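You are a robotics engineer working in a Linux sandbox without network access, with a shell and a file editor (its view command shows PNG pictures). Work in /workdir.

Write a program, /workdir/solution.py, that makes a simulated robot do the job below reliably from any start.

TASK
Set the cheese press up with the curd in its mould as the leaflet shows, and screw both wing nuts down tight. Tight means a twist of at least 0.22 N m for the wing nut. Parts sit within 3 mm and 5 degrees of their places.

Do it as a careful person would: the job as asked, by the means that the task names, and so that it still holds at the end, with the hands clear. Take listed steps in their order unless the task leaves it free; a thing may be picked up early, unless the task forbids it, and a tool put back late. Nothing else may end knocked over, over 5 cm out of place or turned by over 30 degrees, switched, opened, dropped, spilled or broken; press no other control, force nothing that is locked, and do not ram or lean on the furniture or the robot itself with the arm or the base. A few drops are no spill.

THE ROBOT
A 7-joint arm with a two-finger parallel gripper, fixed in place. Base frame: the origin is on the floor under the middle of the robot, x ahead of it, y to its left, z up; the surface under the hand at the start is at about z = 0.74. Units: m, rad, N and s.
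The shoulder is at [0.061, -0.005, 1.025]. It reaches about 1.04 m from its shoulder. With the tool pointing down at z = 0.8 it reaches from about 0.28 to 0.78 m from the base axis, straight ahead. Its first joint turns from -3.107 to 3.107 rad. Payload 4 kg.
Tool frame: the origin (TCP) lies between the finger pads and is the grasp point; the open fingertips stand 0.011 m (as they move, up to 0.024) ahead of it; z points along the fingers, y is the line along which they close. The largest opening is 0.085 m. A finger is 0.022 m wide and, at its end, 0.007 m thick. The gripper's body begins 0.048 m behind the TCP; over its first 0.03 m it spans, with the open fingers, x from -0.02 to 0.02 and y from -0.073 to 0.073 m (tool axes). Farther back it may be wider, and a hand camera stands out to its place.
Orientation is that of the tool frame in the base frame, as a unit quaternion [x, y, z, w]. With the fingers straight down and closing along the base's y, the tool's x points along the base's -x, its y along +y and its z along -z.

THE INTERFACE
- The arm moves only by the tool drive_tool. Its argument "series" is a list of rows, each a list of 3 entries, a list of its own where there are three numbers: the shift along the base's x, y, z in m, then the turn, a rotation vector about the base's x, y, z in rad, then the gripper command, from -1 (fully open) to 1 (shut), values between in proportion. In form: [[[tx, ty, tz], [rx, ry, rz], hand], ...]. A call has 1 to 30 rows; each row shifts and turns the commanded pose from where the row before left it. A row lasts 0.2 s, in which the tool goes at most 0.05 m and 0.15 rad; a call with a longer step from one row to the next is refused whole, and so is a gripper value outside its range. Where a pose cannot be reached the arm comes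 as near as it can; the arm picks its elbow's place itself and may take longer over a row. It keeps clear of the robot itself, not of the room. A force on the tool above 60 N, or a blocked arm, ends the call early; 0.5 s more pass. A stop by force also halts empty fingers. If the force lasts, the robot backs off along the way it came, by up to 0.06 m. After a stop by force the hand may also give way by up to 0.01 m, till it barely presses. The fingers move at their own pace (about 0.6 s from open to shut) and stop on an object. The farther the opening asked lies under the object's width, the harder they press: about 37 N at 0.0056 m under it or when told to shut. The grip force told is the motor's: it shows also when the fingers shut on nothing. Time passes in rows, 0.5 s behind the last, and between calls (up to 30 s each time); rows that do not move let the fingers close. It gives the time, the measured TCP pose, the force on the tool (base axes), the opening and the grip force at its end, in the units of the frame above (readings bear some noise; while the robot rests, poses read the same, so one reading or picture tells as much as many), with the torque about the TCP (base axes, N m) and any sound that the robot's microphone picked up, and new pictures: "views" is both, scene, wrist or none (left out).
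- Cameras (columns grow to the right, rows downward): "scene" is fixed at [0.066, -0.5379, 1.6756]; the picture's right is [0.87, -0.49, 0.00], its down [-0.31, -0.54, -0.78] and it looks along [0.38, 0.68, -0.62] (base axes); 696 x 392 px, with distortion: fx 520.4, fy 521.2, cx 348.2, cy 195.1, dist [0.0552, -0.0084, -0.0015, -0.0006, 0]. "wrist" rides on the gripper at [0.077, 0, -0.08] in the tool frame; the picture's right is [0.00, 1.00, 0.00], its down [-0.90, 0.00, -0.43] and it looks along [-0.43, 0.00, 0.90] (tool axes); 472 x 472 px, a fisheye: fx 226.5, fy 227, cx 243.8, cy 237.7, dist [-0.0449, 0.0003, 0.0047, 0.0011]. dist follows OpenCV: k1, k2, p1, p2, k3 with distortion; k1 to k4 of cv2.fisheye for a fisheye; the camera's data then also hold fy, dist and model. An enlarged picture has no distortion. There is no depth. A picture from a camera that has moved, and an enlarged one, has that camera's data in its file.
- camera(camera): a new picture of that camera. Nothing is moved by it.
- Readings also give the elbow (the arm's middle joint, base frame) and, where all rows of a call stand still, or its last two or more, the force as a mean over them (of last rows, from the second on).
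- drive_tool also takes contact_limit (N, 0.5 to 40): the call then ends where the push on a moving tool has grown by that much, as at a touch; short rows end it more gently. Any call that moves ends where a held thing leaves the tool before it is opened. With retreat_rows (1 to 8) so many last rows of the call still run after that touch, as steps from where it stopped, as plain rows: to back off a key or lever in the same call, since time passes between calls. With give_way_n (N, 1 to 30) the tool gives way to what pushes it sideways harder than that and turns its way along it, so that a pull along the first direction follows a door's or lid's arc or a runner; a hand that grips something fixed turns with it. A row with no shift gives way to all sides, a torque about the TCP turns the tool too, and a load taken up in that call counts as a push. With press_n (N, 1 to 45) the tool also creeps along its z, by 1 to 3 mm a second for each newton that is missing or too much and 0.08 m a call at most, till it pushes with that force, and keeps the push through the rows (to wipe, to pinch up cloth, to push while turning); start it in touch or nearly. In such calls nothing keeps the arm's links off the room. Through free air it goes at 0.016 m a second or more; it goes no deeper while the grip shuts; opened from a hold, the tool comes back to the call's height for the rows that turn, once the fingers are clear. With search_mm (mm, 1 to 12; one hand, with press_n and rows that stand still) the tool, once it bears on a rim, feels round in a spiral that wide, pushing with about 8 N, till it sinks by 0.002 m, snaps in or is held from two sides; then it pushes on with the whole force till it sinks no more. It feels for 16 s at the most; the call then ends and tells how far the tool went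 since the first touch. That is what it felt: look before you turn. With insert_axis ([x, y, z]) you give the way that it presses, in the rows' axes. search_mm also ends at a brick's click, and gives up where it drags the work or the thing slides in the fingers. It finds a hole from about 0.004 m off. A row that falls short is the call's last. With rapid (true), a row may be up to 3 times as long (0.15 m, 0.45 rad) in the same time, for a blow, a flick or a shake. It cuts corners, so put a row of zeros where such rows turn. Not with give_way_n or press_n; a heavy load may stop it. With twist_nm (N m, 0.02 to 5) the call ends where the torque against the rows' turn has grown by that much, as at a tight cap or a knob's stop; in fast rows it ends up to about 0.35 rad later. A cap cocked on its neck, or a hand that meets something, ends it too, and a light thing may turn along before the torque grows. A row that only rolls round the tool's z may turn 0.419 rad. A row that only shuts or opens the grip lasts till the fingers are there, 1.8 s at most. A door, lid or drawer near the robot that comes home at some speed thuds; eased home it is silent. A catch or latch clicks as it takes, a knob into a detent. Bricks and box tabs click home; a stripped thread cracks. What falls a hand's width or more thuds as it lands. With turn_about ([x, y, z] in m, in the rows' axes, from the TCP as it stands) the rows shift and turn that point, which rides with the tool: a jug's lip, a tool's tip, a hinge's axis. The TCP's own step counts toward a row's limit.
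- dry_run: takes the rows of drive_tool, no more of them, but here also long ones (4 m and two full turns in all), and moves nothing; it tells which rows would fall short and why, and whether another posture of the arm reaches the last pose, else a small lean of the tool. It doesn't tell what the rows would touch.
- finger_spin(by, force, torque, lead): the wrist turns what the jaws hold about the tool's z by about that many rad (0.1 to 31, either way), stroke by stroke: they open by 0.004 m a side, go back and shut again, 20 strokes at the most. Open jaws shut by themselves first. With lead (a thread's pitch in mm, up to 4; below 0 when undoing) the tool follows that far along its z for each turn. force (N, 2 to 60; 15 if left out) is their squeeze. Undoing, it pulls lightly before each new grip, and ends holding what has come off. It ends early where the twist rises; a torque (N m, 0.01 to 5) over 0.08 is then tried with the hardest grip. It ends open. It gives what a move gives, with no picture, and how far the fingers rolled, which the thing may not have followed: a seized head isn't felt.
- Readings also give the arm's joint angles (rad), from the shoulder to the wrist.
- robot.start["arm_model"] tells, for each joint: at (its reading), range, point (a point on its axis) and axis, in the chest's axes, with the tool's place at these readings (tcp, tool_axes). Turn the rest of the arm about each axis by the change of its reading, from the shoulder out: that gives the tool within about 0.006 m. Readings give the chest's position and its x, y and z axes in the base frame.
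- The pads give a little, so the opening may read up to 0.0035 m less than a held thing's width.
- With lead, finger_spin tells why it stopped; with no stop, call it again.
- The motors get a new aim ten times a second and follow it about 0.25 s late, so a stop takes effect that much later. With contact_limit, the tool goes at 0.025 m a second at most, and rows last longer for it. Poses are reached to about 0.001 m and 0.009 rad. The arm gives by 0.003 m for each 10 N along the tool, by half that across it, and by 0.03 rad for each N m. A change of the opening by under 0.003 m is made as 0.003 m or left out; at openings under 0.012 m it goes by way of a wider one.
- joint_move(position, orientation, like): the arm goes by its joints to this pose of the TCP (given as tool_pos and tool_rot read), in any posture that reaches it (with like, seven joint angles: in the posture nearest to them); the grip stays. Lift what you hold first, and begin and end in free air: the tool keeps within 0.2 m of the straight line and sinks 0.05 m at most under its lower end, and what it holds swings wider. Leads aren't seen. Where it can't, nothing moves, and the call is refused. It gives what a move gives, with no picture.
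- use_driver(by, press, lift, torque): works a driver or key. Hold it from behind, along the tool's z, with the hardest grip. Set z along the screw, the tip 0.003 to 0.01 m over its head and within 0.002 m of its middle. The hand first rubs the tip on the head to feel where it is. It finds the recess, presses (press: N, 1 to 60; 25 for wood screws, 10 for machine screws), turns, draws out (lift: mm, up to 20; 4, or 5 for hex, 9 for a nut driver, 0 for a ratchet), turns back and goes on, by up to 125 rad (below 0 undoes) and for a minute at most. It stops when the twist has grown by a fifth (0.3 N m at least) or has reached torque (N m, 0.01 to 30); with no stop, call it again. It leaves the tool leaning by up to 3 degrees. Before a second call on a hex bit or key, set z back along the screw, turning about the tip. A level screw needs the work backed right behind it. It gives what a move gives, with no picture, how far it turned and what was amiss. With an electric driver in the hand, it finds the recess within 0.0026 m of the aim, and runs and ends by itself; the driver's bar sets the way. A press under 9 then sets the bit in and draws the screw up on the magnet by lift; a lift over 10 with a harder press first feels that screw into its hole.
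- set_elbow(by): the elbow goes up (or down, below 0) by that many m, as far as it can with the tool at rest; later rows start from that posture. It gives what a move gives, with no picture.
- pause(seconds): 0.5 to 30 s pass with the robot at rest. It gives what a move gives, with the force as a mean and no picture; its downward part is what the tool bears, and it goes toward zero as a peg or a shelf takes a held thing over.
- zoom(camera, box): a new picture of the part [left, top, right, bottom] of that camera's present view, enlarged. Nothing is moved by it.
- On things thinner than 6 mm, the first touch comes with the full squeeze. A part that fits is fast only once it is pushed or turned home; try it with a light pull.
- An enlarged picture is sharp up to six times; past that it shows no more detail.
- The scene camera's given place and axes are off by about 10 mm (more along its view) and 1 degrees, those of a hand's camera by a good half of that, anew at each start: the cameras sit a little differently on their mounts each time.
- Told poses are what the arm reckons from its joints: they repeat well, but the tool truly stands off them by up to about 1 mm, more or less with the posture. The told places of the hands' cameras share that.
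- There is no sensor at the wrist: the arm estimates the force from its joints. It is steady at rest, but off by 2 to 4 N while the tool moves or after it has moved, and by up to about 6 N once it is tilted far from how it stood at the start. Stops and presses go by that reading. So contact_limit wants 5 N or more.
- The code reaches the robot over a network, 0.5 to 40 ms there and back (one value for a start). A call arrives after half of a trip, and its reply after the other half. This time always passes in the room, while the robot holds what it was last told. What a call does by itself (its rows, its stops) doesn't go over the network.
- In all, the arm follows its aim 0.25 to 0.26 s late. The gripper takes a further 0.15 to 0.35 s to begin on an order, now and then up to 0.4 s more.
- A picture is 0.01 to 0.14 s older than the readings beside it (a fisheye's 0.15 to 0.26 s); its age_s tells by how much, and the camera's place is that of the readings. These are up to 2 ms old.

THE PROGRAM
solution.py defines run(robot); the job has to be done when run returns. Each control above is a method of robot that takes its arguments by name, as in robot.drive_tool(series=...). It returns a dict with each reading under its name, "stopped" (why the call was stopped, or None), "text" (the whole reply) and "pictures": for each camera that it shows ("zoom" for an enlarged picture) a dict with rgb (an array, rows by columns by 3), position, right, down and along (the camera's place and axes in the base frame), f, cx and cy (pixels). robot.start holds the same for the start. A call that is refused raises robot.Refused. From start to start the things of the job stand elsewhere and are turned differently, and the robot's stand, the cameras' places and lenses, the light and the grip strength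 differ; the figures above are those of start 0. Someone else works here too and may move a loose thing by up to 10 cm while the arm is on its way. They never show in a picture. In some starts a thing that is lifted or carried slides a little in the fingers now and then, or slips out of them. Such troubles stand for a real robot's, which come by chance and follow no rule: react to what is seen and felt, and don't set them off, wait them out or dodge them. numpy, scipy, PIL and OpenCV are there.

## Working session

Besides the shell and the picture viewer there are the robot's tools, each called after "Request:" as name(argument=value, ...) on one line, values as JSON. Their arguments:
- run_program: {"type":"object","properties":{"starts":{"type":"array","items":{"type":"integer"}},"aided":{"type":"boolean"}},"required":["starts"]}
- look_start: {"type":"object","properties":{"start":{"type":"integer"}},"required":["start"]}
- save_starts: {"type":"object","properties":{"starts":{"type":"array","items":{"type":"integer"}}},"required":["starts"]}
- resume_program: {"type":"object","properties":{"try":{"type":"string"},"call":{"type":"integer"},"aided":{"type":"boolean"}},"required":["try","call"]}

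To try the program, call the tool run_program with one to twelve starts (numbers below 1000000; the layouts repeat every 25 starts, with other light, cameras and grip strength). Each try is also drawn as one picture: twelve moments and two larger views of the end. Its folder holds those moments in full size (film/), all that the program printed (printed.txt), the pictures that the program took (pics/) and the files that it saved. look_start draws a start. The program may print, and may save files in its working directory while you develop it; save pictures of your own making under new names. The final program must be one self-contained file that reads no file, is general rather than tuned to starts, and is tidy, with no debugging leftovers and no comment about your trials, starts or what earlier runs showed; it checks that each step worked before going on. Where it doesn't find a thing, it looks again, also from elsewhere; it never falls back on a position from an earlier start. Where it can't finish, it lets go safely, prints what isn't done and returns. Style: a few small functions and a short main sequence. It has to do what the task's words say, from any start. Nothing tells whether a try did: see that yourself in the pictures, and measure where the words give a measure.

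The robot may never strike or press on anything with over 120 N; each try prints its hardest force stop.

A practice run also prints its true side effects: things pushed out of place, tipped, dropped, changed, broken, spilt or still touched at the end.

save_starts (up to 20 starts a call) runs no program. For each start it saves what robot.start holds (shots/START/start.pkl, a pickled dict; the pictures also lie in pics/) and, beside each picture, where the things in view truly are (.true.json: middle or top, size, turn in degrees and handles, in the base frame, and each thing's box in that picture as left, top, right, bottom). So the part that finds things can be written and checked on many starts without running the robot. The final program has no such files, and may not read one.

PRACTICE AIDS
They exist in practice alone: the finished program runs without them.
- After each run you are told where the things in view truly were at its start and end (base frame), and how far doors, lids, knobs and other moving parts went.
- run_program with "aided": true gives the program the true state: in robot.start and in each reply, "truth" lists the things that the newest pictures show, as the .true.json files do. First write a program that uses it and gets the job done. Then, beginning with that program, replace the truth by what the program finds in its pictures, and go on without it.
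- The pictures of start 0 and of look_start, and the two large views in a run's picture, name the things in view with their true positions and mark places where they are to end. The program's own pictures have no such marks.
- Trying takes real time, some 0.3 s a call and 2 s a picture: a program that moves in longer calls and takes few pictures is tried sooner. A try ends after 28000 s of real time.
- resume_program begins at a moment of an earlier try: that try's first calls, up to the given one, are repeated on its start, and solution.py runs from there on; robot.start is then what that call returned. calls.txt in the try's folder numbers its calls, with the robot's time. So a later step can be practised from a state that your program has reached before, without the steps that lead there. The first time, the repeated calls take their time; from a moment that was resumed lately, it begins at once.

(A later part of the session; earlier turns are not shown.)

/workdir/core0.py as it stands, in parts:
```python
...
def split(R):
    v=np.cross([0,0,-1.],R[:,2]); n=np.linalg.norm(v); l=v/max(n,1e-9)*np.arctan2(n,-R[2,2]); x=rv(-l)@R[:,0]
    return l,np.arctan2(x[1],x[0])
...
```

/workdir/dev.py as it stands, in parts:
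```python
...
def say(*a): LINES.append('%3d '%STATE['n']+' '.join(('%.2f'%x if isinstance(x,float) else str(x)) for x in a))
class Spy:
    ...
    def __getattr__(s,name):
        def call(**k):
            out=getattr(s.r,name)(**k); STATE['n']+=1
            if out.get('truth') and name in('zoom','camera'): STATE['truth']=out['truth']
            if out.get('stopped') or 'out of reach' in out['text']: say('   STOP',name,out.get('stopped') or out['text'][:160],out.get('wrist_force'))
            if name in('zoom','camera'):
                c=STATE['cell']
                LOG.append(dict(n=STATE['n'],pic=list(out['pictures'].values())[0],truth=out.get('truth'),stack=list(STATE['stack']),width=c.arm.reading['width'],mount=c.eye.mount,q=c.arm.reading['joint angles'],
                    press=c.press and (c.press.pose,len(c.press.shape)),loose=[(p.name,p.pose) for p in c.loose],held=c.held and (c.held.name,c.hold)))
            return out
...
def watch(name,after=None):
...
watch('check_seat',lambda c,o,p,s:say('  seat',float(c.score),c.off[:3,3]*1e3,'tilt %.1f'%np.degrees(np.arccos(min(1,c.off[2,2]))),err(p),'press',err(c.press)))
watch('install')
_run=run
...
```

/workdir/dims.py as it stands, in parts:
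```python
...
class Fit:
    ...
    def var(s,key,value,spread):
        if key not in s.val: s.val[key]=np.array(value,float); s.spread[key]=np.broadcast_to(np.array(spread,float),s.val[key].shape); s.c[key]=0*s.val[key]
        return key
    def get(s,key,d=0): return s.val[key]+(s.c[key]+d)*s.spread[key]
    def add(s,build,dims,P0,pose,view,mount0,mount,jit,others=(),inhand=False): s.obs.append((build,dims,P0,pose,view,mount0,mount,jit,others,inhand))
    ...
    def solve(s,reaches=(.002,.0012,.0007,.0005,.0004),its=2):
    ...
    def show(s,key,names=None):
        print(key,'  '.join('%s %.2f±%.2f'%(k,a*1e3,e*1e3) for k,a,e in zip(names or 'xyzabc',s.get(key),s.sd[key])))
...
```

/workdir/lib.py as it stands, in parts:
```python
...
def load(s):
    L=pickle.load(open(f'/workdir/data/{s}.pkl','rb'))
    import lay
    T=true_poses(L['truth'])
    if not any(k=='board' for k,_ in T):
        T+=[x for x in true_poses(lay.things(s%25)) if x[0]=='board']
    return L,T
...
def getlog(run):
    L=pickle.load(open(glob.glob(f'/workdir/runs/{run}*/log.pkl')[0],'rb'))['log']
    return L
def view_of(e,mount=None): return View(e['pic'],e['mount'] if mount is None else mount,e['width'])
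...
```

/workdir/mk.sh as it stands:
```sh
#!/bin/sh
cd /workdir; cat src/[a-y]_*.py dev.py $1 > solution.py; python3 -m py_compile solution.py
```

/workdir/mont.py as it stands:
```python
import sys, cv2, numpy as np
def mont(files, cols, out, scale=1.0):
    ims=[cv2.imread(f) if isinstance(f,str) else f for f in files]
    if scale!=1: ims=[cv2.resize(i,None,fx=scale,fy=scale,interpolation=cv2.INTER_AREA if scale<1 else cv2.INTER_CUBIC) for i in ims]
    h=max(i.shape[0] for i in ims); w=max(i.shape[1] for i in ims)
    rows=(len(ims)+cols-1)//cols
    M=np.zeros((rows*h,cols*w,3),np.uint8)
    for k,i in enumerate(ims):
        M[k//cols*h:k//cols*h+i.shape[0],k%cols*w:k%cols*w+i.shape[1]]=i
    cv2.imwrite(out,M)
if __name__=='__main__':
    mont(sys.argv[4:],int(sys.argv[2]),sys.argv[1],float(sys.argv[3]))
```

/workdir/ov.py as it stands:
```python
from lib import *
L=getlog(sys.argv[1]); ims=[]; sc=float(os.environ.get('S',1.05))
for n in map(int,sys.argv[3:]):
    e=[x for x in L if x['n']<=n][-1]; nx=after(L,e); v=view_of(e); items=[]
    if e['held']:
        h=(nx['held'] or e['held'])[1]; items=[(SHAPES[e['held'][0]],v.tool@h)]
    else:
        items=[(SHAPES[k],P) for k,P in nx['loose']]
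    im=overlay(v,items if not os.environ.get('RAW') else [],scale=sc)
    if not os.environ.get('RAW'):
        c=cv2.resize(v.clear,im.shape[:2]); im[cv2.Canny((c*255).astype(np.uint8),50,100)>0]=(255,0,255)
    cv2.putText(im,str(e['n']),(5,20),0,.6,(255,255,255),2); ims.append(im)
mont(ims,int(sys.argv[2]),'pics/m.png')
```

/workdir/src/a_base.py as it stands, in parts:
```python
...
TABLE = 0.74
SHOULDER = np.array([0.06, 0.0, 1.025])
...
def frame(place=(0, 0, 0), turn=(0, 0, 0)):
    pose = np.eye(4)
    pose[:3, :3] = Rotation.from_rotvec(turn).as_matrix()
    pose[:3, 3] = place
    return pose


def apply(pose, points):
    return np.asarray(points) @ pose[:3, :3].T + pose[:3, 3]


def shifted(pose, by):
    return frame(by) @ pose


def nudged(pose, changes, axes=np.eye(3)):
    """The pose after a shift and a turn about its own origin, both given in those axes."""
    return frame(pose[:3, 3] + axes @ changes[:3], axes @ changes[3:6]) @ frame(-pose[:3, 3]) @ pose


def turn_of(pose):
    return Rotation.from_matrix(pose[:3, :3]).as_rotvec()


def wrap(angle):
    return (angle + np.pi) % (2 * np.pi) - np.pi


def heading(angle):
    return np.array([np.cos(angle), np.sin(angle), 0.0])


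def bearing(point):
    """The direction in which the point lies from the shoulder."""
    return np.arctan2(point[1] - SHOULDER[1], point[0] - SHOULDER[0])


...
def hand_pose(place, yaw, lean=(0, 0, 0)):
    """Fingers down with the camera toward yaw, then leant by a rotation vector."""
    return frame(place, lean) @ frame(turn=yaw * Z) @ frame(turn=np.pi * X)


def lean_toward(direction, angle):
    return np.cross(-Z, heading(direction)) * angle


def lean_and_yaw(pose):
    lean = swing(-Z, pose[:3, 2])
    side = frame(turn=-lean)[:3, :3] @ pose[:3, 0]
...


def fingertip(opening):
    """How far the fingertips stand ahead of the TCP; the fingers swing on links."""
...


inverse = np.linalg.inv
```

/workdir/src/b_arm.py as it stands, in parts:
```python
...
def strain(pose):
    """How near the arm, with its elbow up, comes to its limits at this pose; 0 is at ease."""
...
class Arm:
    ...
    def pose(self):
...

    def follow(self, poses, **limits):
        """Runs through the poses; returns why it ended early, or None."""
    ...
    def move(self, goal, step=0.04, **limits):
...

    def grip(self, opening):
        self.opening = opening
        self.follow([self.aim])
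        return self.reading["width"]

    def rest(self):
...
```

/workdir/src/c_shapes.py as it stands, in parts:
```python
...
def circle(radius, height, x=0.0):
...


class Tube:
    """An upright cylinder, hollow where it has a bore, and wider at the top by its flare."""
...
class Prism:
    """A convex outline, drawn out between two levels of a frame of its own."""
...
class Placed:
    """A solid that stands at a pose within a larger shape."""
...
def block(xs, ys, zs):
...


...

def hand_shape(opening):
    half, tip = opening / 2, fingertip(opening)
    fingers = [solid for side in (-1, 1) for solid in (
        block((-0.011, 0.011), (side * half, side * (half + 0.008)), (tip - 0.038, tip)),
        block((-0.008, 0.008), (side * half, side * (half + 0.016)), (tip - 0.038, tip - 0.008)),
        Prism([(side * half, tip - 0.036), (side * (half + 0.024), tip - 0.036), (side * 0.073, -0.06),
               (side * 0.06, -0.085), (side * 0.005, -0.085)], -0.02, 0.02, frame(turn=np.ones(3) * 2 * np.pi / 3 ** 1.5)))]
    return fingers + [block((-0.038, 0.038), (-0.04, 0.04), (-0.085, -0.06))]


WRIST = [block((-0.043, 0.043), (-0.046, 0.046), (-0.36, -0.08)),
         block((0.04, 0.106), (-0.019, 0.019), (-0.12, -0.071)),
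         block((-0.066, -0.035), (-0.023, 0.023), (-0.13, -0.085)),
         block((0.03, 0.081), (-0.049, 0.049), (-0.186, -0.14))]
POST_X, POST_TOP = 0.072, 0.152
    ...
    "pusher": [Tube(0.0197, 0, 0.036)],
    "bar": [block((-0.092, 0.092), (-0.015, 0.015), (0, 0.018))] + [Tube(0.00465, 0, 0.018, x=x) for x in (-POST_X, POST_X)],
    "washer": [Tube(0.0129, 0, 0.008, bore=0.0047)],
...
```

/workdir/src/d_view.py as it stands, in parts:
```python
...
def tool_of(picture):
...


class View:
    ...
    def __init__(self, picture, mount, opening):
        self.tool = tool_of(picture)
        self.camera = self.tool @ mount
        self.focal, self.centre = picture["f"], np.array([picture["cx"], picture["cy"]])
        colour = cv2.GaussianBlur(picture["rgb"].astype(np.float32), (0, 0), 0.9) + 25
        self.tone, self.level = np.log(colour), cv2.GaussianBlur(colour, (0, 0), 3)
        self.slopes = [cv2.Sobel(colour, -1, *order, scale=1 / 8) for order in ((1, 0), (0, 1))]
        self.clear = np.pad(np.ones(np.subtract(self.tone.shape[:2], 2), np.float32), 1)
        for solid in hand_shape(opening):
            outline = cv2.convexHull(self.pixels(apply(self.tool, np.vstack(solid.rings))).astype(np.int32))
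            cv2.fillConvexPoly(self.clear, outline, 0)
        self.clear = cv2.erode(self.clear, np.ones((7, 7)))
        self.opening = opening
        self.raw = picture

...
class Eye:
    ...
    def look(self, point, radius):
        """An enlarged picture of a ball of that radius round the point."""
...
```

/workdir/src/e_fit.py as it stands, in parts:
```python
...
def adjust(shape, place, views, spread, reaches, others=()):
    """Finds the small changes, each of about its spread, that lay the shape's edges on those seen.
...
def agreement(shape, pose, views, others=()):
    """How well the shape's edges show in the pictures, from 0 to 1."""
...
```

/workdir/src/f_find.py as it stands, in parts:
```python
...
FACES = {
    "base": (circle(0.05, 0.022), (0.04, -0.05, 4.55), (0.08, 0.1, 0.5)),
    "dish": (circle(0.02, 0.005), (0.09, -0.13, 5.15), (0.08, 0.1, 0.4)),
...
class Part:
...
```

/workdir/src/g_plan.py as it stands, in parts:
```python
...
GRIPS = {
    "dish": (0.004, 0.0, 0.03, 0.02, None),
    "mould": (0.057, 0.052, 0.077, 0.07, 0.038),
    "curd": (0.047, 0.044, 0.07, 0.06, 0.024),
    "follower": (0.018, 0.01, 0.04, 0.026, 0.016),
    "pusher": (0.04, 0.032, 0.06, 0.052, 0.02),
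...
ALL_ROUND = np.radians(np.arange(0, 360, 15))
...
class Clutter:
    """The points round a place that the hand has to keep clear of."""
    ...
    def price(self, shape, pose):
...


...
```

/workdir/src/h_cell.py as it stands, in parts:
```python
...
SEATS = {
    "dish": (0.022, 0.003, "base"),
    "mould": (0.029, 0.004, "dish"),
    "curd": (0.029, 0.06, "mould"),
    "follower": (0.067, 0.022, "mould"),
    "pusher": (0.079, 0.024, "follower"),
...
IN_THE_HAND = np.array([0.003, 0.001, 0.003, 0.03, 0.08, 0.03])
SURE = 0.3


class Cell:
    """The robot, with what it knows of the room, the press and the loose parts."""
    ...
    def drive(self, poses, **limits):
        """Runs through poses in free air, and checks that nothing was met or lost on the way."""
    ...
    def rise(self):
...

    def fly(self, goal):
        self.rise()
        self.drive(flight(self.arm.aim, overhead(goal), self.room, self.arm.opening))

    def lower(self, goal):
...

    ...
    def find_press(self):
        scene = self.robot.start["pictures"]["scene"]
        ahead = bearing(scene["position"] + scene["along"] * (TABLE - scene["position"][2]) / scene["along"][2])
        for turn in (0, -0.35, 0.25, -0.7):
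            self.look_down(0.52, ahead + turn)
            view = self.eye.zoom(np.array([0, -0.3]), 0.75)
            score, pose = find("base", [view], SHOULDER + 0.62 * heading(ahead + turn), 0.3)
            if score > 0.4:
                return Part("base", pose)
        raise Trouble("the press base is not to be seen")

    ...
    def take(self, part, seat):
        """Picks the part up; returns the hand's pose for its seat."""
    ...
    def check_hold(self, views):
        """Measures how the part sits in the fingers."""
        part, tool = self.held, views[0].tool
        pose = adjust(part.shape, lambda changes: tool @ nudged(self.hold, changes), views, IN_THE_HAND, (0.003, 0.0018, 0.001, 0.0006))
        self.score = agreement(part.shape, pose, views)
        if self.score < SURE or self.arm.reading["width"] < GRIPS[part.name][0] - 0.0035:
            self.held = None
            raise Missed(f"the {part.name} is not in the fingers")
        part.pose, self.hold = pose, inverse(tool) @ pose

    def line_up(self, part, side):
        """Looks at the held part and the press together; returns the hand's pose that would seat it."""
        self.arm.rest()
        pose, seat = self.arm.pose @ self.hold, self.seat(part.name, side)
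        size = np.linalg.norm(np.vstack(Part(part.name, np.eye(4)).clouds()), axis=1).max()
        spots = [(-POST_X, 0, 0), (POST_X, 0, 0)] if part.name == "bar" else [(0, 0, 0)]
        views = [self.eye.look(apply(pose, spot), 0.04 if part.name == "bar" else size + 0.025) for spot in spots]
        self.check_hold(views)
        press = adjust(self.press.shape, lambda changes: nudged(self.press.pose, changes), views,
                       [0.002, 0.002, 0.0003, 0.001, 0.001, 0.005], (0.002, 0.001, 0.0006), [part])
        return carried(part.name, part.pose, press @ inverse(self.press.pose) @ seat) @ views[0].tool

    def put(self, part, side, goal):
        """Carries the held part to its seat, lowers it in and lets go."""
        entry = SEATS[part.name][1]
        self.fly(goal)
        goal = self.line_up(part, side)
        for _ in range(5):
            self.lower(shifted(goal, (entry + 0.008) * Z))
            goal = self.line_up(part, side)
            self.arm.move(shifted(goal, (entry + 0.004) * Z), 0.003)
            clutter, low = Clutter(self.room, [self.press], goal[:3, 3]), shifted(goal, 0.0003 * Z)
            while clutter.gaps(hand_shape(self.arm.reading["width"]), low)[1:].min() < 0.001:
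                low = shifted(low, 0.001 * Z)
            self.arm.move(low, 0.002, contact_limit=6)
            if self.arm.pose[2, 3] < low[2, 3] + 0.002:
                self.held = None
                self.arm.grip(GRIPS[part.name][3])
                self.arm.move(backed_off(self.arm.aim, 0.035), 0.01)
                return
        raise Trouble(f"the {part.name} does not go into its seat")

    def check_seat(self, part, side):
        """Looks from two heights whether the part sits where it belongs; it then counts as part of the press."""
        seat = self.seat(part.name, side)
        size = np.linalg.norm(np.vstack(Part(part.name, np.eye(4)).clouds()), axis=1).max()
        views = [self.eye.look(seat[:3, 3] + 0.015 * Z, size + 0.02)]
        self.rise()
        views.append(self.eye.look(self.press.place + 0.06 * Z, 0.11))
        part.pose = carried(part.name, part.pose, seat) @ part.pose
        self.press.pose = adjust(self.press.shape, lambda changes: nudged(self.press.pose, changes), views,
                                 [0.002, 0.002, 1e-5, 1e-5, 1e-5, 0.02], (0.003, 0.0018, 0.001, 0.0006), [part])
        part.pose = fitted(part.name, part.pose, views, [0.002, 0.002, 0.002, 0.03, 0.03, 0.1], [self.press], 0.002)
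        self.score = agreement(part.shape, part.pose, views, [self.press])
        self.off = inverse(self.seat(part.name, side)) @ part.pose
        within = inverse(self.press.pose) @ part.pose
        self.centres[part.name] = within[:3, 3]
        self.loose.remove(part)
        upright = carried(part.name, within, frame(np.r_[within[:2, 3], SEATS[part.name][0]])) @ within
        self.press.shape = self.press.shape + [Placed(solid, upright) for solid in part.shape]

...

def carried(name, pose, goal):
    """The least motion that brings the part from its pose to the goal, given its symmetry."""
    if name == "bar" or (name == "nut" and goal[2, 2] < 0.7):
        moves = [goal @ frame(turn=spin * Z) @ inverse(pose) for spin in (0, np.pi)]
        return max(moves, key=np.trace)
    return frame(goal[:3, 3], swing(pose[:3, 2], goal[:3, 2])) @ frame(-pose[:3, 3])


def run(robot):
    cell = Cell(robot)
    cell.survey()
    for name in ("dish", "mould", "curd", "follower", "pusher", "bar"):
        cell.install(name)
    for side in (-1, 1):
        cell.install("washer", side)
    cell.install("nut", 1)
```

```bash
cd /workdir; python3 - <<'EOF'
s=open('src/c_shapes.py').read()
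a=s.index("def hand_shape"); b=s.index("WRIST = ")
s=s[:a]+'''def hand_shape(opening, shorter=0.0):
    half, tip = opening / 2, fingertip(opening)
    fingers = [solid for side in (-1, 1) for solid in (
        block((-0.011, 0.011), (side * half, side * (half + 0.007)), (tip - 0.038, tip - shorter)),
        block((-0.007, 0.007), (side * half, side * (half + 0.015)), (tip - 0.038, tip - 0.009)),
        Prism([(side * (half + 0.003), tip - 0.038), (side * (half + 0.024), tip - 0.038), (side * 0.073, -0.06),
               (side * 0.06, -0.085), (side * 0.005, -0.085)], -0.017, 0.017, frame(turn=np.ones(3) * 2 * np.pi / 3 ** 1.5)))]
    return fingers + [block((-0.038, 0.038), (-0.04, 0.04), (-0.085, -0.06))]


'''+s[b:]
s=s.replace("Tube(0.00465, 0, 0.018, x=x)","Tube(0.0047, 0, 0.018, x=x)")
open('src/c_shapes.py','w').write(s)
s=open('src/d_view.py').read()
s=s.replace("for solid in hand_shape(opening):","for solid in hand_shape(opening, shorter=0.0045):")
open('src/d_view.py','w').write(s)
s=open('src/f_find.py').read()
s=s.replace('"base": (circle(0.05, 0.022),','"base": (circle(0.07, 0.022)[:, :3] * [1.25, 0.84, 1],')
open('src/f_find.py','w').write(s)
s=open('src/h_cell.py').read()
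s=s.replace('''                return Part("base", pose)
''','''                return Part("base", frame([*pose[:2, 3], TABLE], turn_of(pose)[2] * Z))
''')
s=s.replace('''        pose = adjust(part.shape, lambda changes: tool @ nudged(self.hold, changes), views, IN_THE_HAND, (0.003, 0.0018, 0.001, 0.0006))
        self.score = agreement(part.shape, pose, views)
''','''        pose = adjust(part.shape, lambda changes: tool @ nudged(self.hold, changes), views, IN_THE_HAND,
                      (0.003, 0.0018, 0.001, 0.0006), [self.press])
        self.score = agreement(part.shape, pose, views, [self.press])
''')
s=s.replace("[0.002, 0.002, 0.0003, 0.001, 0.001, 0.005]","[0.002, 0.002, 0.0005, 0.001, 0.001, 0.005]")
a=s.index("            self.arm.move(low, 0.002, contact_limit=6)"); b=s.index("                self.held = None\n                self.arm.grip(GRIPS[part.name][3])")
s=s[:a]+'''            self.arm.move(low, 0.002, contact_limit=6)
            if self.arm.pose[2, 3] > low[2, 3] + 0.002 and attempt and part.name != "curd":
                self.arm.follow([self.arm.aim] * 2, press_n=6, search_mm=3, insert_axis=[0, 0, -1])
                self.arm.aim = self.arm.pose
            if self.arm.pose[2, 3] < low[2, 3] + 0.002:
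'''+s[b:]
s=s.replace("        for _ in range(5):\n            self.lower(shifted(goal, (entry + 0.008) * Z))","        for attempt in range(4):\n            self.lower(shifted(goal, (entry + 0.008) * Z))")
a=s.index("        within = inverse(self.press.pose) @ part.pose"); b=s.index("def carried(")
s=s[:a]+'''
    def join(self, part):
        """From here on the part counts as a piece of the press."""
        within = inverse(self.press.pose) @ part.pose
        self.centres[part.name] = within[:3, 3]
        self.loose.remove(part)
        upright = carried(part.name, within, frame(np.r_[within[:2, 3], SEATS[part.name][0]])) @ within
        self.press.shape = self.press.shape + [Placed(solid, upright) for solid in part.shape]

    def plan_strokes(self, boss):
        """The hand's pose at a yaw with the fork round the boss, and the yaw at which strokes best end."""
        def fork(yaw, lean):
            return hand_pose(boss, yaw, lean_toward(bearing(boss), lean)) @ frame((0.007 - fingertip(FORK)) * Z)

        clutter, shape, best = Clutter(self.room, [], boss), hand_shape(0.06) + WRIST, (np.inf, 0, 0)
        for lean in np.radians([0, 3, 6, 9, 12, 15, -4, -8]):
            prices = np.array([strain(fork(yaw, lean)) + clutter.price(shape, fork(yaw, lean)) for yaw in ALL_ROUND])
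            for end, yaw in enumerate(ALL_ROUND):
                swept = np.roll(prices, -end)[ALL_ROUND < np.pi + PLAY + 0.2]
                best = min(best, (swept.max() + swept.mean() + 100 * lean ** 2, lean, yaw))
        self.price = best
        return lambda yaw: fork(yaw, best[1]), best[2]

    def screw(self, nut, side):
        """Runs the nut down, half a turn a stroke, with the fingers as a fork round its boss."""
        fork, end = self.plan_strokes(apply(self.press.pose, [side * POST_X, 0, POST_TOP]))
        start = end + PLAY + (np.arctan2(nut.pose[1, 0], nut.pose[0, 0]) - end - PLAY) % np.pi
        self.arm.grip(0.06)
        self.fly(fork(start))
        self.lower(fork(start))
        for _ in range(18):
            self.eye.look(nut.place, 0.035)
            self.arm.grip(FORK)
            why = self.arm.follow([fork(yaw) for yaw in np.linspace(start, end, int((start - end) / 0.135) + 2)], twist_nm=0.25)
            say("stroke", why, self.arm.reading["wrist_torque"], self.arm.reading["wrist_force"], self.arm.reading["joint angles"][6], self.arm.reading["time"])
            if why:
                for _ in range(3):
                    self.arm.rest()
                    say("rest", self.arm.reading["wrist_torque"], self.arm.reading["wrist_force"], self.arm.reading["joint angles"][6])
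                self.eye.look(nut.place, 0.035)
                yaw = end + (lean_and_yaw(self.arm.pose)[1] - end + 0.1) % (2 * np.pi) - 0.1
                why = self.arm.follow([fork(yaw - step) for step in np.arange(0, 0.6, 0.025)], twist_nm=0.4)
                say("again", why, self.arm.reading["wrist_torque"], self.arm.reading["joint angles"][6])
                self.eye.look(nut.place, 0.035)
                break
            self.arm.grip(0.06)
            start = end + PLAY + np.pi
            self.drive([fork(yaw) for yaw in np.linspace(end, start, 29)])
        self.arm.grip(0.06)
        self.rise()
        self.eye.look(nut.place, 0.035)

    def install(self, name, side=0):
        seat = self.seat(name, side)
        part = min((part for part in self.loose if part.name == name), key=lambda part: np.linalg.norm(part.place - seat[:3, 3]))
        self.put(part, side, self.take(part, seat))
        self.check_seat(part, side)
        if name == "nut":
            self.screw(part, side)
        self.join(part)


'''+s[b:]
s=s.replace("SURE = 0.3\n","SURE = 0.3\nFORK, PLAY = 0.022, 0.65\n")
s=s.replace('''    cell.install("nut", 1)''','''    for side in (-1, 1):
        cell.install("nut", side)''')
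open('src/h_cell.py','w').write(s)
s=open('dev.py').read()
s=s.replace("watch('install')","watch('plan_strokes',lambda c,o,b:say('strokes',np.array(c.price),'r %.3f'%np.hypot(*b[:2])))\nwatch('screw'); watch('install')")
s=s.replace("            if name in('zoom','camera'):\n                c=STATE['cell']","            if k.get('search_mm'): say('   SEARCH',out['text'][:400].replace('\\n',' | '))\n            if name=='zoom' and 'screw nut' in STATE['stack'] and out.get('truth'): say('   nuts',[(t['centre'],t['yaw'],t['tilt']) for t in out['truth'] if t['name']=='wing nut'])\n            if name in('zoom','camera'):\n                c=STATE['cell']")
open('dev.py','w').write(s)
EOF
./mk.sh
```

```text
(no output)
```

Request:
run_program(starts=[53], aided=true)

```text
start 53: the program ran to its end; ended at 3 s after 1 calls; force stops 0; side effects: none; picture: runs/019_start53/film.png
truly, at the start (base frame, m): press base middle [0.538, 0.272, 0.816], turned -95.0 degrees; whey dish middle [0.723, 0.544, 0.751], turned 171.0 degrees; cheese mould middle [0.527, 0.546, 0.77], turned 35.0 degrees; curd middle [0.408, 0.247, 0.759], turned -4.0 degrees; follower disc middle [0.602, 0.125, 0.758], turned -12.0 degrees; pusher block middle [0.498, 0.098, 0.758], turned -154.0 degrees; press bar middle [0.347, 0.247, 0.749], turned 92.0 degrees; thick washer middle [0.654, 0.195, 0.744], turned -173.0 degrees; thick washer middle [0.446, 0.023, 0.744], turned 180.0 degrees; wing nut middle [0.414, 0.16, 0.748], turned -100.0 degrees; wing nut middle [0.542, 0.03, 0.748], turned -133.0 degrees; tea towel middle [0.519, -0.157, 0.76], its own corners [[0.36, -0.169, 0.741], [0.51, -0.219, 0.741], [0.615, -0.072, 0.741], [0.563, -0.111, 0.768]], 20%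 lying open; blue mailer left inner wall middle [0.459, -0.353, 0.741], turned to -0.0 degrees (shut 90.0, open 0.0); blue mailer left wall top middle [0.459, -0.388, 0.741], turned to -0.0 degrees (shut 90.0, open 0.0); fudge box middle [0.635, -0.345, 0.75], turned -2.0 degrees
truly, at the end (base frame, m): press base middle [0.538, 0.272, 0.816], turned -95.0 degrees; whey dish middle [0.723, 0.544, 0.751], turned 171.0 degrees; cheese mould middle [0.527, 0.546, 0.77], turned 35.0 degrees; curd middle [0.408, 0.247, 0.759], turned -4.0 degrees; follower disc middle [0.602, 0.125, 0.758], turned -12.0 degrees; pusher block middle [0.498, 0.098, 0.758], turned -154.0 degrees; press bar middle [0.347, 0.247, 0.749], turned 92.0 degrees; thick washer middle [0.654, 0.195, 0.744], turned -173.0 degrees; thick washer middle [0.446, 0.023, 0.744], turned 180.0 degrees; wing nut middle [0.414, 0.16, 0.748], turned -100.0 degrees; wing nut middle [0.542, 0.03, 0.748], turned -133.0 degrees; tea towel middle [0.519, -0.157, 0.76], its own corners [[0.36, -0.169, 0.741], [0.51, -0.219, 0.741], [0.615, -0.072, 0.741], [0.563, -0.111, 0.768]], 20% lying open; blue mailer left inner wall middle [0.459, -0.353, 0.741], turned to -0.0 degrees (shut 90.0, open 0.0); blue mailer left wall top middle [0.459, -0.388, 0.741], turned to -0.0 degrees (shut 90.0, open 0.0); fudge box middle [0.635, -0.345, 0.75], turned -2.0 degrees
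truly, parts that move: blue mailer left inner wall turns from 90 (shut) to 0 (open) degrees: -0 at the start, -0 to -0 on the way, -0 at the end; blue mailer left wall top turns from 90 (shut) to 0 (open) degrees: -0 at the start, -0 to -0 on the way, -0 at the end
y
    self.drive(flight(self.arm.aim, overhead(goal), self.room, self.arm.opening))
    ~~~~~~~~~~^^^^^^^^^^^^^^^^^^^^^^^^^^^^^^^^^^^^^^^^^^^^^^^^^^^^^^^^^^^^^^^^^^^
  File "solution.py", line 756, in drive
    raise Missed(f"the arm stopped: {why}")
<run_path>.Missed: the arm stopped: out of reach

cpu 0
  1 !! survey the arm stopped: out of reach
```

```bash
cd /workdir; cut -c1-200 runs/019*/log.txt
```

```text
  1    STOP drive_tool time: 2.8
tool_pos: [0.4541, -0.0595, 1.0363]
tool_rot: [-0.468, 0.882, 0.004, 0.058]
wrist_force: [-1.0, 0.8, 0.8]
wrist_torque: [-0.21, -0.13, 0.02]
width: 0. [-1.0, 0.8, 0.8]
  1 !! survey the arm stopped: out of reach 
  1 Traceback (most recent call last):
  File "solution.py", line 1080, in run
    try: _run(Spy(robot))
         ~~~~^^^^^^^^^^^^
  File "solution.py", line 1010, in run
    cell.survey()
    ~~~~~~~~~~~^^
  File "solution.py", line 1051, in g
    try: out=f(self,*a,**k)
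             ~^^^^^^^^^^^^^
  File "solution.py", line 803, in survey
    self.press = self.find_press()
                 ~~~~~~~~~~~~~~~^^
  File "solution.py", line 783, in find_press
    self.look_down(0.52, ahead + turn)
    ~~~~~~~~~~~~~~^^^^^^^^^^^^^^^^^^^^
  File "solution.py", line 777, in look_down
    self.drive(route(self.arm.aim, goal)) if aside else self.fly(goal)
                                                        ~~~~~~~~^^^^^^
  File "solution.py", line 768, in fly
    self.drive(flight(self.arm.aim, overhead(goal), self.room, self.arm.opening))
    ~~~~~~~~~~^^^^^^^^^^^^^^^^^^^^^^^^^^^^^^^^^^^^^^^^^^^^^^^^^^^^^^^^^^^^^^^^^^^
  File "solution.py", line 756, in drive
    raise Missed(f"the arm stopped: {why}")
<run_path>.Missed: the arm stopped: out of reach
```

```bash
cd /workdir; cut -c1-400 runs/019*/calls.txt | head; cat > /tmp/e1.py <<'EOF'

def run(robot):
    print(robot.start['tool_pos'],robot.start['tool_rot'],robot.start['joint angles'],[j['range'] for j in robot.start['arm_model']['joints']] if 'joints' in robot.start['arm_model'] else robot.start['arm_model'])
    c=Cell(robot); STATE['cell']=c
    try: c.find_press()
    except Trouble: print(c.arm.reading['text'])
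EOF
./mk.sh /tmp/e1.py
```

```text
1 2.8 s drive_tool
```

Request:
run_program(starts=[53])

```text
start 53: the program ran to its end; ended at 3 s after 1 calls; force stops 0; side effects: none; picture: runs/020_start53/film.png
truly, at the start (base frame, m): press base middle [0.538, 0.272, 0.816], turned -95.0 degrees; whey dish middle [0.723, 0.544, 0.751], turned 171.0 degrees; cheese mould middle [0.527, 0.546, 0.77], turned 35.0 degrees; curd middle [0.408, 0.247, 0.759], turned -4.0 degrees; follower disc middle [0.602, 0.125, 0.758], turned -12.0 degrees; pusher block middle [0.498, 0.098, 0.758], turned -154.0 degrees; press bar middle [0.347, 0.247, 0.749], turned 92.0 degrees; thick washer middle [0.654, 0.195, 0.744], turned -173.0 degrees; thick washer middle [0.446, 0.023, 0.744], turned 180.0 degrees; wing nut middle [0.414, 0.16, 0.748], turned -100.0 degrees; wing nut middle [0.542, 0.03, 0.748], turned -133.0 degrees; tea towel middle [0.519, -0.157, 0.76], its own corners [[0.36, -0.169, 0.741], [0.51, -0.219, 0.741], [0.615, -0.072, 0.741], [0.563, -0.111, 0.768]], 20% lying open; blue mailer left inner wall middle [0.459, -0.353, 0.741], turned to -0.0 degrees (shut 90.0, open 0.0); blue mailer left wall top middle [0.459, -0.388, 0.741], turned to -0.0 degrees (shut 90.0, open 0.0); fudge box middle [0.635, -0.345, 0.75], turned -2.0 degrees
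truly, at the end (base frame, m): press base middle [0.538, 0.272, 0.816], turned -95.0 degrees; whey dish middle [0.723, 0.544, 0.751], turned 171.0 degrees; cheese mould middle [0.527, 0.546, 0.77], turned 35.0 degrees; curd middle [0.408, 0.247, 0.759], turned -4.0 degrees; follower disc middle [0.602, 0.125, 0.758], turned -12.0 degrees; pusher block middle [0.498, 0.098, 0.758], turned -154.0 degrees; press bar middle [0.347, 0.247, 0.749], turned 92.0 degrees; thick washer middle [0.654, 0.195, 0.744], turned -173.0 degrees; thick washer middle [0.446, 0.023, 0.744], turned 180.0 degrees; wing nut middle [0.414, 0.16, 0.748], turned -100.0 degrees; wing nut middle [0.542, 0.03, 0.748], turned -133.0 degrees; tea towel middle [0.519, -0.157, 0.76], its own corners [[0.36, -0.169, 0.741], [0.51, -0.219, 0.741], [0.615, -0.072, 0.741], [0.563, -0.111, 0.768]], 20% lying open; blue mailer left inner wall middle [0.459, -0.353, 0.741], turned to -0.0 degrees (shut 90.0, open 0.0); blue mailer left wall top middle [0.459, -0.388, 0.741], turned to -0.0 degrees (shut 90.0, open 0.0); fudge box middle [0.635, -0.345, 0.75], turned -2.0 degrees
truly, parts that move: blue mailer left inner wall turns from 90 (shut) to 0 (open) degrees: -0 at the start, -0 to -0 on the way, -0 at the end; blue mailer left wall top turns from 90 (shut) to 0 (open) degrees: -0 at the start, -0 to -0 on the way, -0 at the end
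[0.4553, -0.061, 1.0374] [0.001, 1.0, -0.002, -0.001] [2.068, -0.799, 1.412, 1.644, 0.791, 1.637, 2.478] {'at': [2.06822, -0.79971, 1.41127, 1.64358, 0.79029, 1.63712, 2.47889], 'range': [[-3.05433, 3.05433], [-2.19911, 2.19911], [-3.05433, 3.05433], [0.03491, 2.53073], [-3.05433, 3.05433], [-2.04204, 2.04204], [-3.05433, 3.05433]], 'point': [[0.06, 0.0, -0.1284], [0.0647, 0.0026, 0.0], [0.1423, -0.127, 0.1466], [0.2113, -0.2562, 0.2978], [0.3725, -0.1251, 0.3154], [0.4559, -0.0601, 0.3221], [0.4555, -0.0605, 0.1546]], 'axis': [[0.0, 0.0, 1.0], [-0.8788, -0.4771, 0.0], [-0.3421, 0.6302, -0.6969], [-0.4679, 0.5289, 0.708], [-0.7878, -0.6127, -0.063], [-0.6138, 0.7895, -0.0016], [0.0015, 0.0033, 1.0]], 'slides': [False, False, False, False, False, False, False], 'tcp': [0.4553, -0.061, 0.0126], 'tool_axes': [[-1.0, 0.0019, 0.0015], [0.0019, 1.0, -0.0033], [-0.0015, -0.0033, -1.0]]}
time: 2.8
tool_pos: [0.4541, -0.0595, 1.0363]
tool_rot: [-0.468, 0.882, 0.004, 0.058]
wrist_force: [-1.0, 0.8, 0.8]
wrist_torque: [-0.21, -0.13, 0.02]
width: 0.0853
gripper_force: 0.1
joint angles: [2.222, -1.239, 0.873, 1.728, 1.115, 2.049, 3.06]
elbow: [0.3061, -0.31, 1.1671]
out of reach, approached as far as the arm can: row 11 (row 11: joint 6, 7 at its end (1 is at the shoulder); short by 0.002 m and 0.122 rad)
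joints allow a turn about the tool's z of: [6.283, 0.0]
chest position: [0.0001, 0.0001, 1.0248]
chest axes: [[1.0, 0.0, 0.0], [0.0, 1.0, 0.0], [0.0, 0.0, 1.0]]
```

```bash
cd /workdir; cat > t14.py <<'EOF'
from lib import *
L=getlog('016')
for e in L[::5]:
    T=tool_of(e['pic']); print(e['n'],np.array(e['q']),'b %.2f rel %.2f'%(bearing(T[:3,3]),wrap(lean_and_yaw(T)[1]-bearing(T[:3,3]))))
for f in sorted(glob.glob('shots/*/start.pkl')):
    s=pickle.load(open(f,'rb')); print(f,np.array(s['tool_pos']),np.array(s['joint angles']))
EOF
python3 t14.py
```

```text
3 [ 0.73  0.12 -0.07  1.75  0.01  0.82 -0.01] b 0.80 rel 0.00
17 [ 0.36  0.35  0.16  1.45 -0.09  0.9   0.07] b 0.25 rel 0.00
31 [ 0.39  0.27 -0.16  1.77  0.07  0.8  -0.06] b 0.52 rel -0.00
53 [ 0.91  0.51  0.07  1.47  0.46  1.15 -0.07] b 0.62 rel 0.35
74 [ 0.92  1.08  0.05  0.67  0.04  1.28 -0.69] b 0.87 rel -0.65
104 [ 0.33  0.73 -0.22  1.54  0.08  0.78  0.69] b 0.52 rel 0.72
129 [ 0.7   0.62  0.35  1.19 -0.21  1.36 -1.75] b 0.52 rel -1.91
150 [ 0.12  0.79 -0.19  1.38  0.16  0.99  0.72] b 0.23 rel 0.84
175 [ 0.25  0.38  0.05  1.56 -0.02  1.2  -0.2 ] b 0.22 rel -0.21
200 [ 0.36  0.63 -0.3   1.19  0.18  1.33  0.84] b 0.52 rel 0.97
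223 [ 0.59  0.6   0.28  1.45 -0.38  1.05 -1.84] b 0.52 rel -2.17
242 [ 0.41  0.77  0.06  1.5   0.1   0.62 -0.44] b 0.32 rel -0.32
267 [-0.01  0.51 -0.08  1.42  0.01  1.56 -0.07] b 0.06 rel -0.06
295 [ 0.43  0.68  0.06  1.36 -0.54  1.06 -1.51] b 0.62 rel -2.00
shots/0/start.pkl [0.44 0.22 1.02] [ 0.1   0.4  -0.59  1.52  0.23  1.28  2.42]
shots/1/start.pkl [0.49 0.15 0.99] [-0.2   0.52 -0.82  1.52  0.39  1.27  2.46]
shots/10/start.pkl [ 0.51 -0.11  1.06] [ 0.1   0.38  0.54  1.37 -0.2   1.44 -2.71]
shots/11/start.pkl [0.46 0.09 1.02] [-0.53  0.5  -1.13  1.58  0.46  1.36  2.49]
shots/12/start.pkl [ 0.52 -0.06  1.  ] [ 0.39  0.47  0.79  1.53 -0.35  1.28 -2.69]
shots/2/start.pkl [0.47 0.26 1.03] [ 0.32  0.47 -0.39  1.33  0.17  1.37  2.44]
shots/3/start.pkl [0.19 0.39 1.07] [ 1.25  0.25 -0.01  1.5   0.    1.4   1.88]
shots/4/start.pkl [0.52 0.01 1.03] [-0.62  0.65 -1.19  1.39  0.59  1.49  2.61]
shots/5/start.pkl [0.21 0.42 1.06] [ 1.23  0.34  0.01  1.38 -0.    1.42  1.93]
shots/6/start.pkl [0.48 0.25 1.05] [ 0.28  0.48 -0.42  1.26  0.19  1.44  2.46]
shots/7/start.pkl [0.26 0.39 1.03] [1.09 0.32 0.   1.52 0.   1.31 2.05]
shots/8/start.pkl [0.11 0.45 1.03] [ 1.43  0.35 -0.03  1.49  0.01  1.3   1.68]
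shots/9/start.pkl [ 0.24 -0.39  1.08] [-1.14  0.29  0.    1.4  -0.    1.45 -2.  ]
```

```bash
cd /workdir; python3 - <<'EOF'
s=open('src/b_arm.py').read()
s=s.replace('''    def grip(self, opening):''','''    def jump(self, goal):
        """Goes by the joints to a pose in free air, with the elbow up; returns whether it could."""
        direction = bearing(goal[:3, 3])
        like = [direction, 0.4, 0, 1.5, 0, 1.1, wrap(lean_and_yaw(goal)[1] - direction)]
        try:
            self.reading = self.robot.joint_move(position=list(goal[:3, 3]), like=like,
                                                 orientation=list(Rotation.from_matrix(goal[:3, :3]).as_quat()))
        except self.robot.Refused:
            return False
        self.aim = self.pose
        return True

    def grip(self, opening):''')
open('src/b_arm.py','w').write(s)
s=open('src/h_cell.py').read()
s=s.replace('''    def fly(self, goal):''','''    def regroup(self):
        """Draws the hand back toward the robot, into a posture that leaves all joints room."""
        self.rise()
        direction = bearing(self.arm.aim[:3, 3])
        yaw = np.clip(wrap(lean_and_yaw(self.arm.aim)[1] - direction), -1.5, 1.5)
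        for far, up in ((0.38, 0.07), (0.3, 0.1), (0.45, 0.1), (0.3, 0.2)):
            if self.arm.jump(hand_pose(SHOULDER + far * heading(direction) + up * Z, direction + yaw)):
                return

    def fly(self, goal):''')
s=s.replace('''        self.press = self.find_press()
''','''        self.regroup()
        self.press = self.find_press()
''')
open('src/h_cell.py','w').write(s)
s=open('dev.py').read()
s=s.replace("out.get('stopped') or out['text'][:160]","out.get('stopped') or [l for l in out['text'].split('\\n') if 'out of reach' in l][0][40:]")
s=s.replace("watch('screw');","watch('regroup',lambda c,o:say('regroup',np.array(c.arm.reading['joint angles'])))\nwatch('screw');")
open('dev.py','w').write(s)
EOF
./mk.sh
```

```text
(no output)
```

Request:
run_program(starts=[53], aided=true)

```text
start 53: the program ran to its end; ended at 105 s after 54 calls; force stops 0; side effects: none; picture: runs/021_start53/film.png
truly, at the start (base frame, m): press base middle [0.538, 0.272, 0.816], turned -95.0 degrees; whey dish middle [0.723, 0.544, 0.751], turned 171.0 degrees; cheese mould middle [0.527, 0.546, 0.77], turned 35.0 degrees; curd middle [0.408, 0.247, 0.759], turned -4.0 degrees; follower disc middle [0.602, 0.125, 0.758], turned -12.0 degrees; pusher block middle [0.498, 0.098, 0.758], turned -154.0 degrees; press bar middle [0.347, 0.247, 0.749], turned 92.0 degrees; thick washer middle [0.654, 0.195, 0.744], turned -173.0 degrees; thick washer middle [0.446, 0.023, 0.744], turned 180.0 degrees; wing nut middle [0.414, 0.16, 0.748], turned -100.0 degrees; wing nut middle [0.542, 0.03, 0.748], turned -133.0 degrees; tea towel middle [0.519, -0.157, 0.76], its own corners [[0.36, -0.169, 0.741], [0.51, -0.219, 0.741], [0.615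, -0.072, 0.741], [0.563, -0.111, 0.768]], 20% lying open; blue mailer left inner wall middle [0.459, -0.353, 0.741], turned to -0.0 degrees (shut 90.0, open 0.0); blue mailer left wall top middle [0.459, -0.388, 0.741], turned to -0.0 degrees (shut 90.0, open 0.0); fudge box middle [0.635, -0.345, 0.75], turned -2.0 degrees
truly, at the end (base frame, m): press base middle [0.538, 0.272, 0.816], turned -95.0 degrees; whey dish middle [0.656, 0.516, 0.751], turned 170.0 degrees; cheese mould middle [0.527, 0.546, 0.77], turned 35.0 degrees; curd middle [0.408, 0.247, 0.759], turned -4.0 degrees; follower disc middle [0.602, 0.125, 0.758], turned -12.0 degrees; press bar middle [0.347, 0.247, 0.749], turned 92.0 degrees; thick washer middle [0.446, 0.023, 0.744], turned 180.0 degrees; wing nut middle [0.414, 0.16, 0.748], turned -100.0 degrees; wing nut middle [0.542, 0.03, 0.748], turned -133.0 degrees; cheese press leaflet middle [0.786, 0.239, 0.873], turned -90.0 degrees; curd board middle [0.383, 0.45, 0.744], turned 90.0 degrees
truly, parts that move: blue mailer left inner wall turns from 90 (shut) to 0 (open) degrees: -0 at the start, -0 to -0 on the way, -0 at the end; blue mailer left wall top turns from 90 (shut) to 0 (open) degrees: -0 at the start, -0 to -0 on the way, -0 at the end
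views); say('  hold',float(c.score),'slid',(c.hold-h)[:3,3]*1e3,np.degrees(turn_of(c.hold@inverse(h))),err(c.held))
              ~~~~~^^^^^^^^^
  File "solution.py", line 909, in check_hold
    raise Missed(f"the {part.name} is not in the fingers")
<run_path>.Missed: the dish is not in the fingers

cpu 12
 54 !! check_hold the dish is not in the fingers -0.08
```

```bash
cd /workdir; cut -c1-200 runs/021*/log.txt
```

```text
  1 regroup [-0.1  0.2  0.1  1.5 -0.   1.5 -1.5]
 39 survey base 0.65 dish 0.83 mould 0.85 curd 0.93 bar 0.87 follower 0.84 washer 0.92 washer 0.88 nut 0.55 nut 0.40 pusher 0.80 board 0.93 room 3820 mount [-2.6 -1.1 10.9]
 40 plan dish price 2.16 take 26/-116 put 26/31
 44   sight dish 0.73 moved 1.2 err [-2.1 -1.8  0.3] tilt 0/0
 44 plan dish price 2.18 take 26/-116 put 26/31
 48   sight dish 0.69 moved 1.4 err [-1.7 -1.4 -1. ] tilt 0/0
 51   took w 4.1 g 19.5 [ 0.8  1.2 -0.   0.7  0.3  0.8 -2.3]
 52    STOP drive_tool stopped in row 8: the held thing left the tool; the commanded pose is now the measured one [-1.2, 0.4, 2.1]
 54 !! check_hold the dish is not in the fingers -0.08
 54 Traceback (most recent call last):
  File "solution.py", line 1103, in run
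    try: _run(Spy(robot))
         ~~~~^^^^^^^^^^^^
  File "solution.py", line 1034, in run
    cell.install(name)
    ~~~~~~~~~~~~^^^^^^
  File "solution.py", line 1073, in g
    try: out=f(self,*a,**k)
             ~^^^^^^^^^^^^^
  File "solution.py", line 1015, in install
    self.put(part, side, self.take(part, seat))
    ~~~~~~~~^^^^^^^^^^^^^^^^^^^^^^^^^^^^^^^^^^^
  File "solution.py", line 1073, in g
    try: out=f(self,*a,**k)
             ~^^^^^^^^^^^^^
  File "solution.py", line 927, in put
    self.fly(goal)
    ~~~~~~~~^^^^^^
  File "solution.py", line 788, in fly
    self.rise()
    ~~~~~~~~~^^
  File "solution.py", line 776, in rise
    self.drive([pulled_in(pose) for pose in route(self.arm.aim, top, 0.03)])
    ~~~~~~~~~~^^^^^^^^^^^^^^^^^^^^^^^^^^^^^^^^^^^^^^^^^^^^^^^^^^^^^^^^^^^^^^
  File "solution.py", line 766, in drive
    self.check_hold([self.eye.look(apply(self.arm.pose, self.hold[:3, 3]), 0.06)])
    ~~~~~~~~~~~~~~~^^^^^^^^^^^^^^^^^^^^^^^^^^^^^^^^^^^^^^^^^^^^^^^^^^^^^^^^^^^^^^^
  File "solution.py", line 1073, in g
    try: out=f(self,*a,**k)
             ~^^^^^^^^^^^^^
  File "solution.py", line 1092, in check_hold
    h=c.hold; _hold(c,views); say('  hold',float(c.score),'slid',(c.hold-h)[:3,3]*1e3,np.degrees(turn_of(c.hold@inverse(h))),err(c.held))
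              ~~~~~^^^^^^^^^
  File "solution.py", line 909, in check_hold
    raise Missed(f"the {part.name} is not in the fingers")
<run_path>.Missed: the dish is not in the fingers
```

View /workdir/runs/021_start53/film.png

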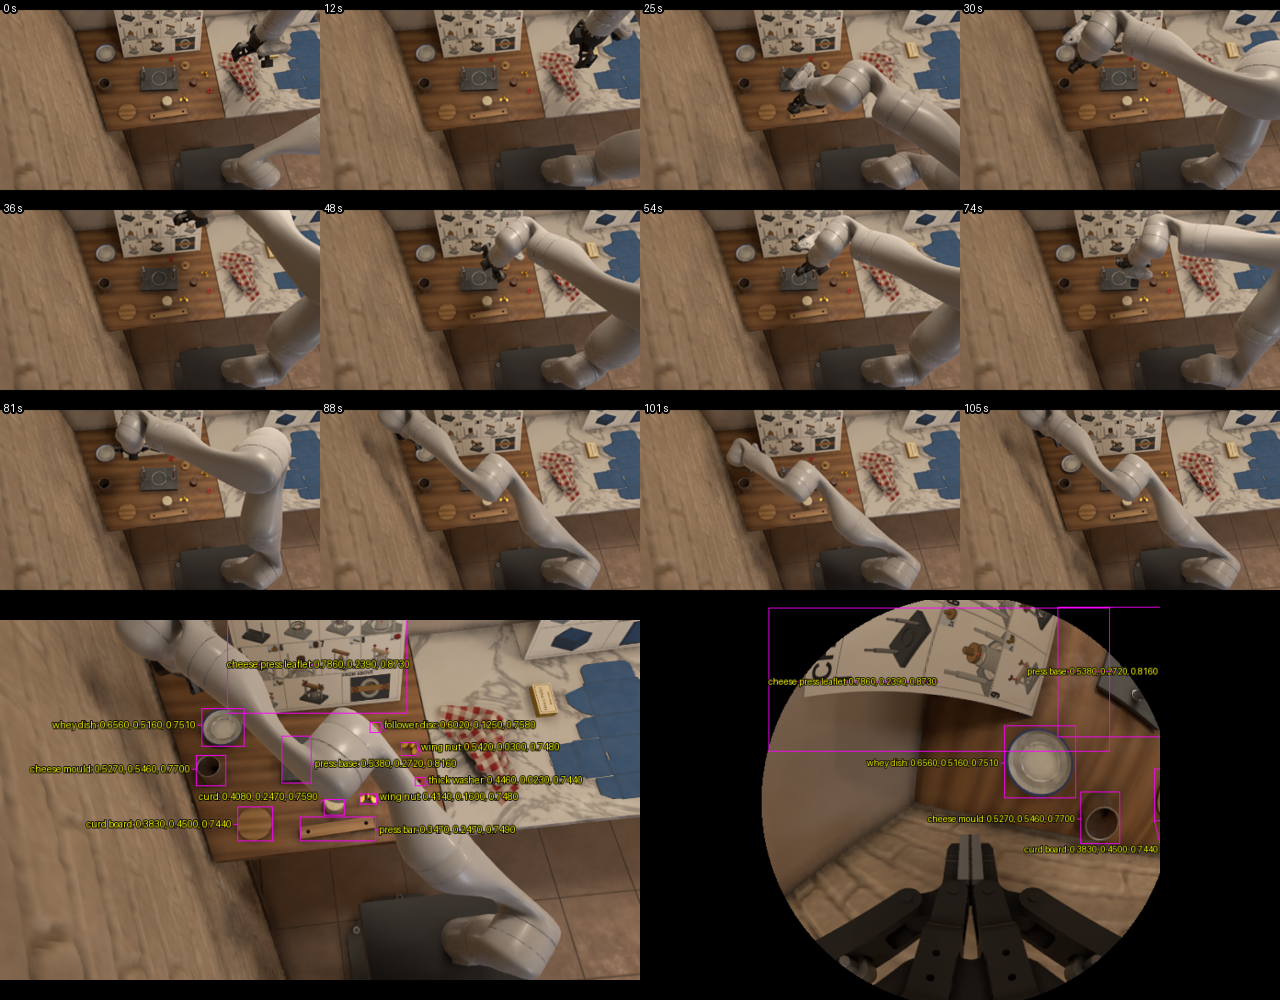

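```bash
cd /workdir; tail -8 runs/021*/calls.txt; ls runs/021*/ runs/021*/film
```

```text
47 96.5 s pause
48 96.5 s zoom
49 98.8 s drive_tool
50 100.7 s drive_tool
51 101.8 s drive_tool
52 103.8 s drive_tool
53 104.8 s pause
54 104.8 s zoom
runs/021_start53/:
calls.txt
film
film.png
log.pkl
log.txt
pics
printed.txt
solution.py

runs/021_start53/film:
00_0s.png
01_12s.png
02_25s.png
03_30s.png
04_36s.png
05_48s.png
06_54s.png
07_74s.png
08_81s.png
09_88s.png
10_101s.png
11_105s.png
```

```bash
cd /workdir; grep took runs/016*/log.txt; RAW=1 S=.8 python3 ov.py 021 3 44 48 54
```

```text
 48   took w 3.5 g 18.3 [ 0.8  1.2 -0.2  0.7  0.5  0.8  0.8]
 77   took w 56.9 g 21.5 [ 0.9  1.2  0.1  0.7  0.   1.2 -0.7]
124   took w 45.6 g 2.1 [ 0.6  0.7 -0.   1.9  0.   0.6 -0.4]
153   took w 17.9 g 14.8 [ 0.1  0.9 -0.2  1.4  0.2  0.9  0.7]
182   took w 39.4 g 21.2 [ 0.3  0.7  0.1  1.8 -0.1  0.6 -0.2]
211   took w 30.0 g 21.5 [ 0.7  0.7 -0.2  2.   0.4  0.7  0.4]
245   took w 25.7 g 21.2 [ 0.4  0.9  0.1  1.5  0.1  0.5 -0.5]
274   took w 25.4 g 21.2 [ 0.   0.8 -0.1  1.7  0.   1.  -0.1]
```

```bash
cd /workdir; cat > fing.py <<'EOF'
"""offline: check the calibrated mount against the fingers"""
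from dims import *
for run in sys.argv[1:]:
    L=getlog(run); M=L[-1]['mount']; F=Fit(); F.var('d',[0],0); F.var('m',np.zeros(6),[.002]*3+[.003]*3); F.var('z',np.zeros(6),0); F.var('j',np.zeros(6),0); n=0
    for e in L:
        if e['pic'].get('model') or e['held']: continue
        v=view_of(e,M); v.clear[3:-3,3:-3]=1; w=e['width']; tip=fingertip(w)
        pads=[block((-.011,.011),(s*(w/2-.0001),s*(w/2+.0065)),(tip-.0384,tip-.0046)) for s in(-1,1)]
        F.add(lambda _,pads=pads:pads,'d',np.eye(4),'z',v,M,'m','j',(),True)
    F.solve((.002,.0015,.001,.0007,.0005)); print(run,end=' '); F.show('m')
    D=nudged(M,F.get('m'))@inverse(M); print('   shift at the tips',(apply(D,[0,0,.02])-[0,0,.02])*1e3)
EOF
python3 fing.py 016 021
```

```text
016 m x 0.24±0.12  y 0.91±0.15  z 1.45±0.11  a 0.86±1.08  b -2.07±1.39  c 0.82±0.93
   shift at the tips [0.03 0.76 1.3 ]
021 m x 0.50±0.20  y 0.32±0.30  z 0.10±0.22  a -0.65±2.06  b -0.20±2.72  c 0.53±1.77
   shift at the tips [0.48 0.34 0.08]
```

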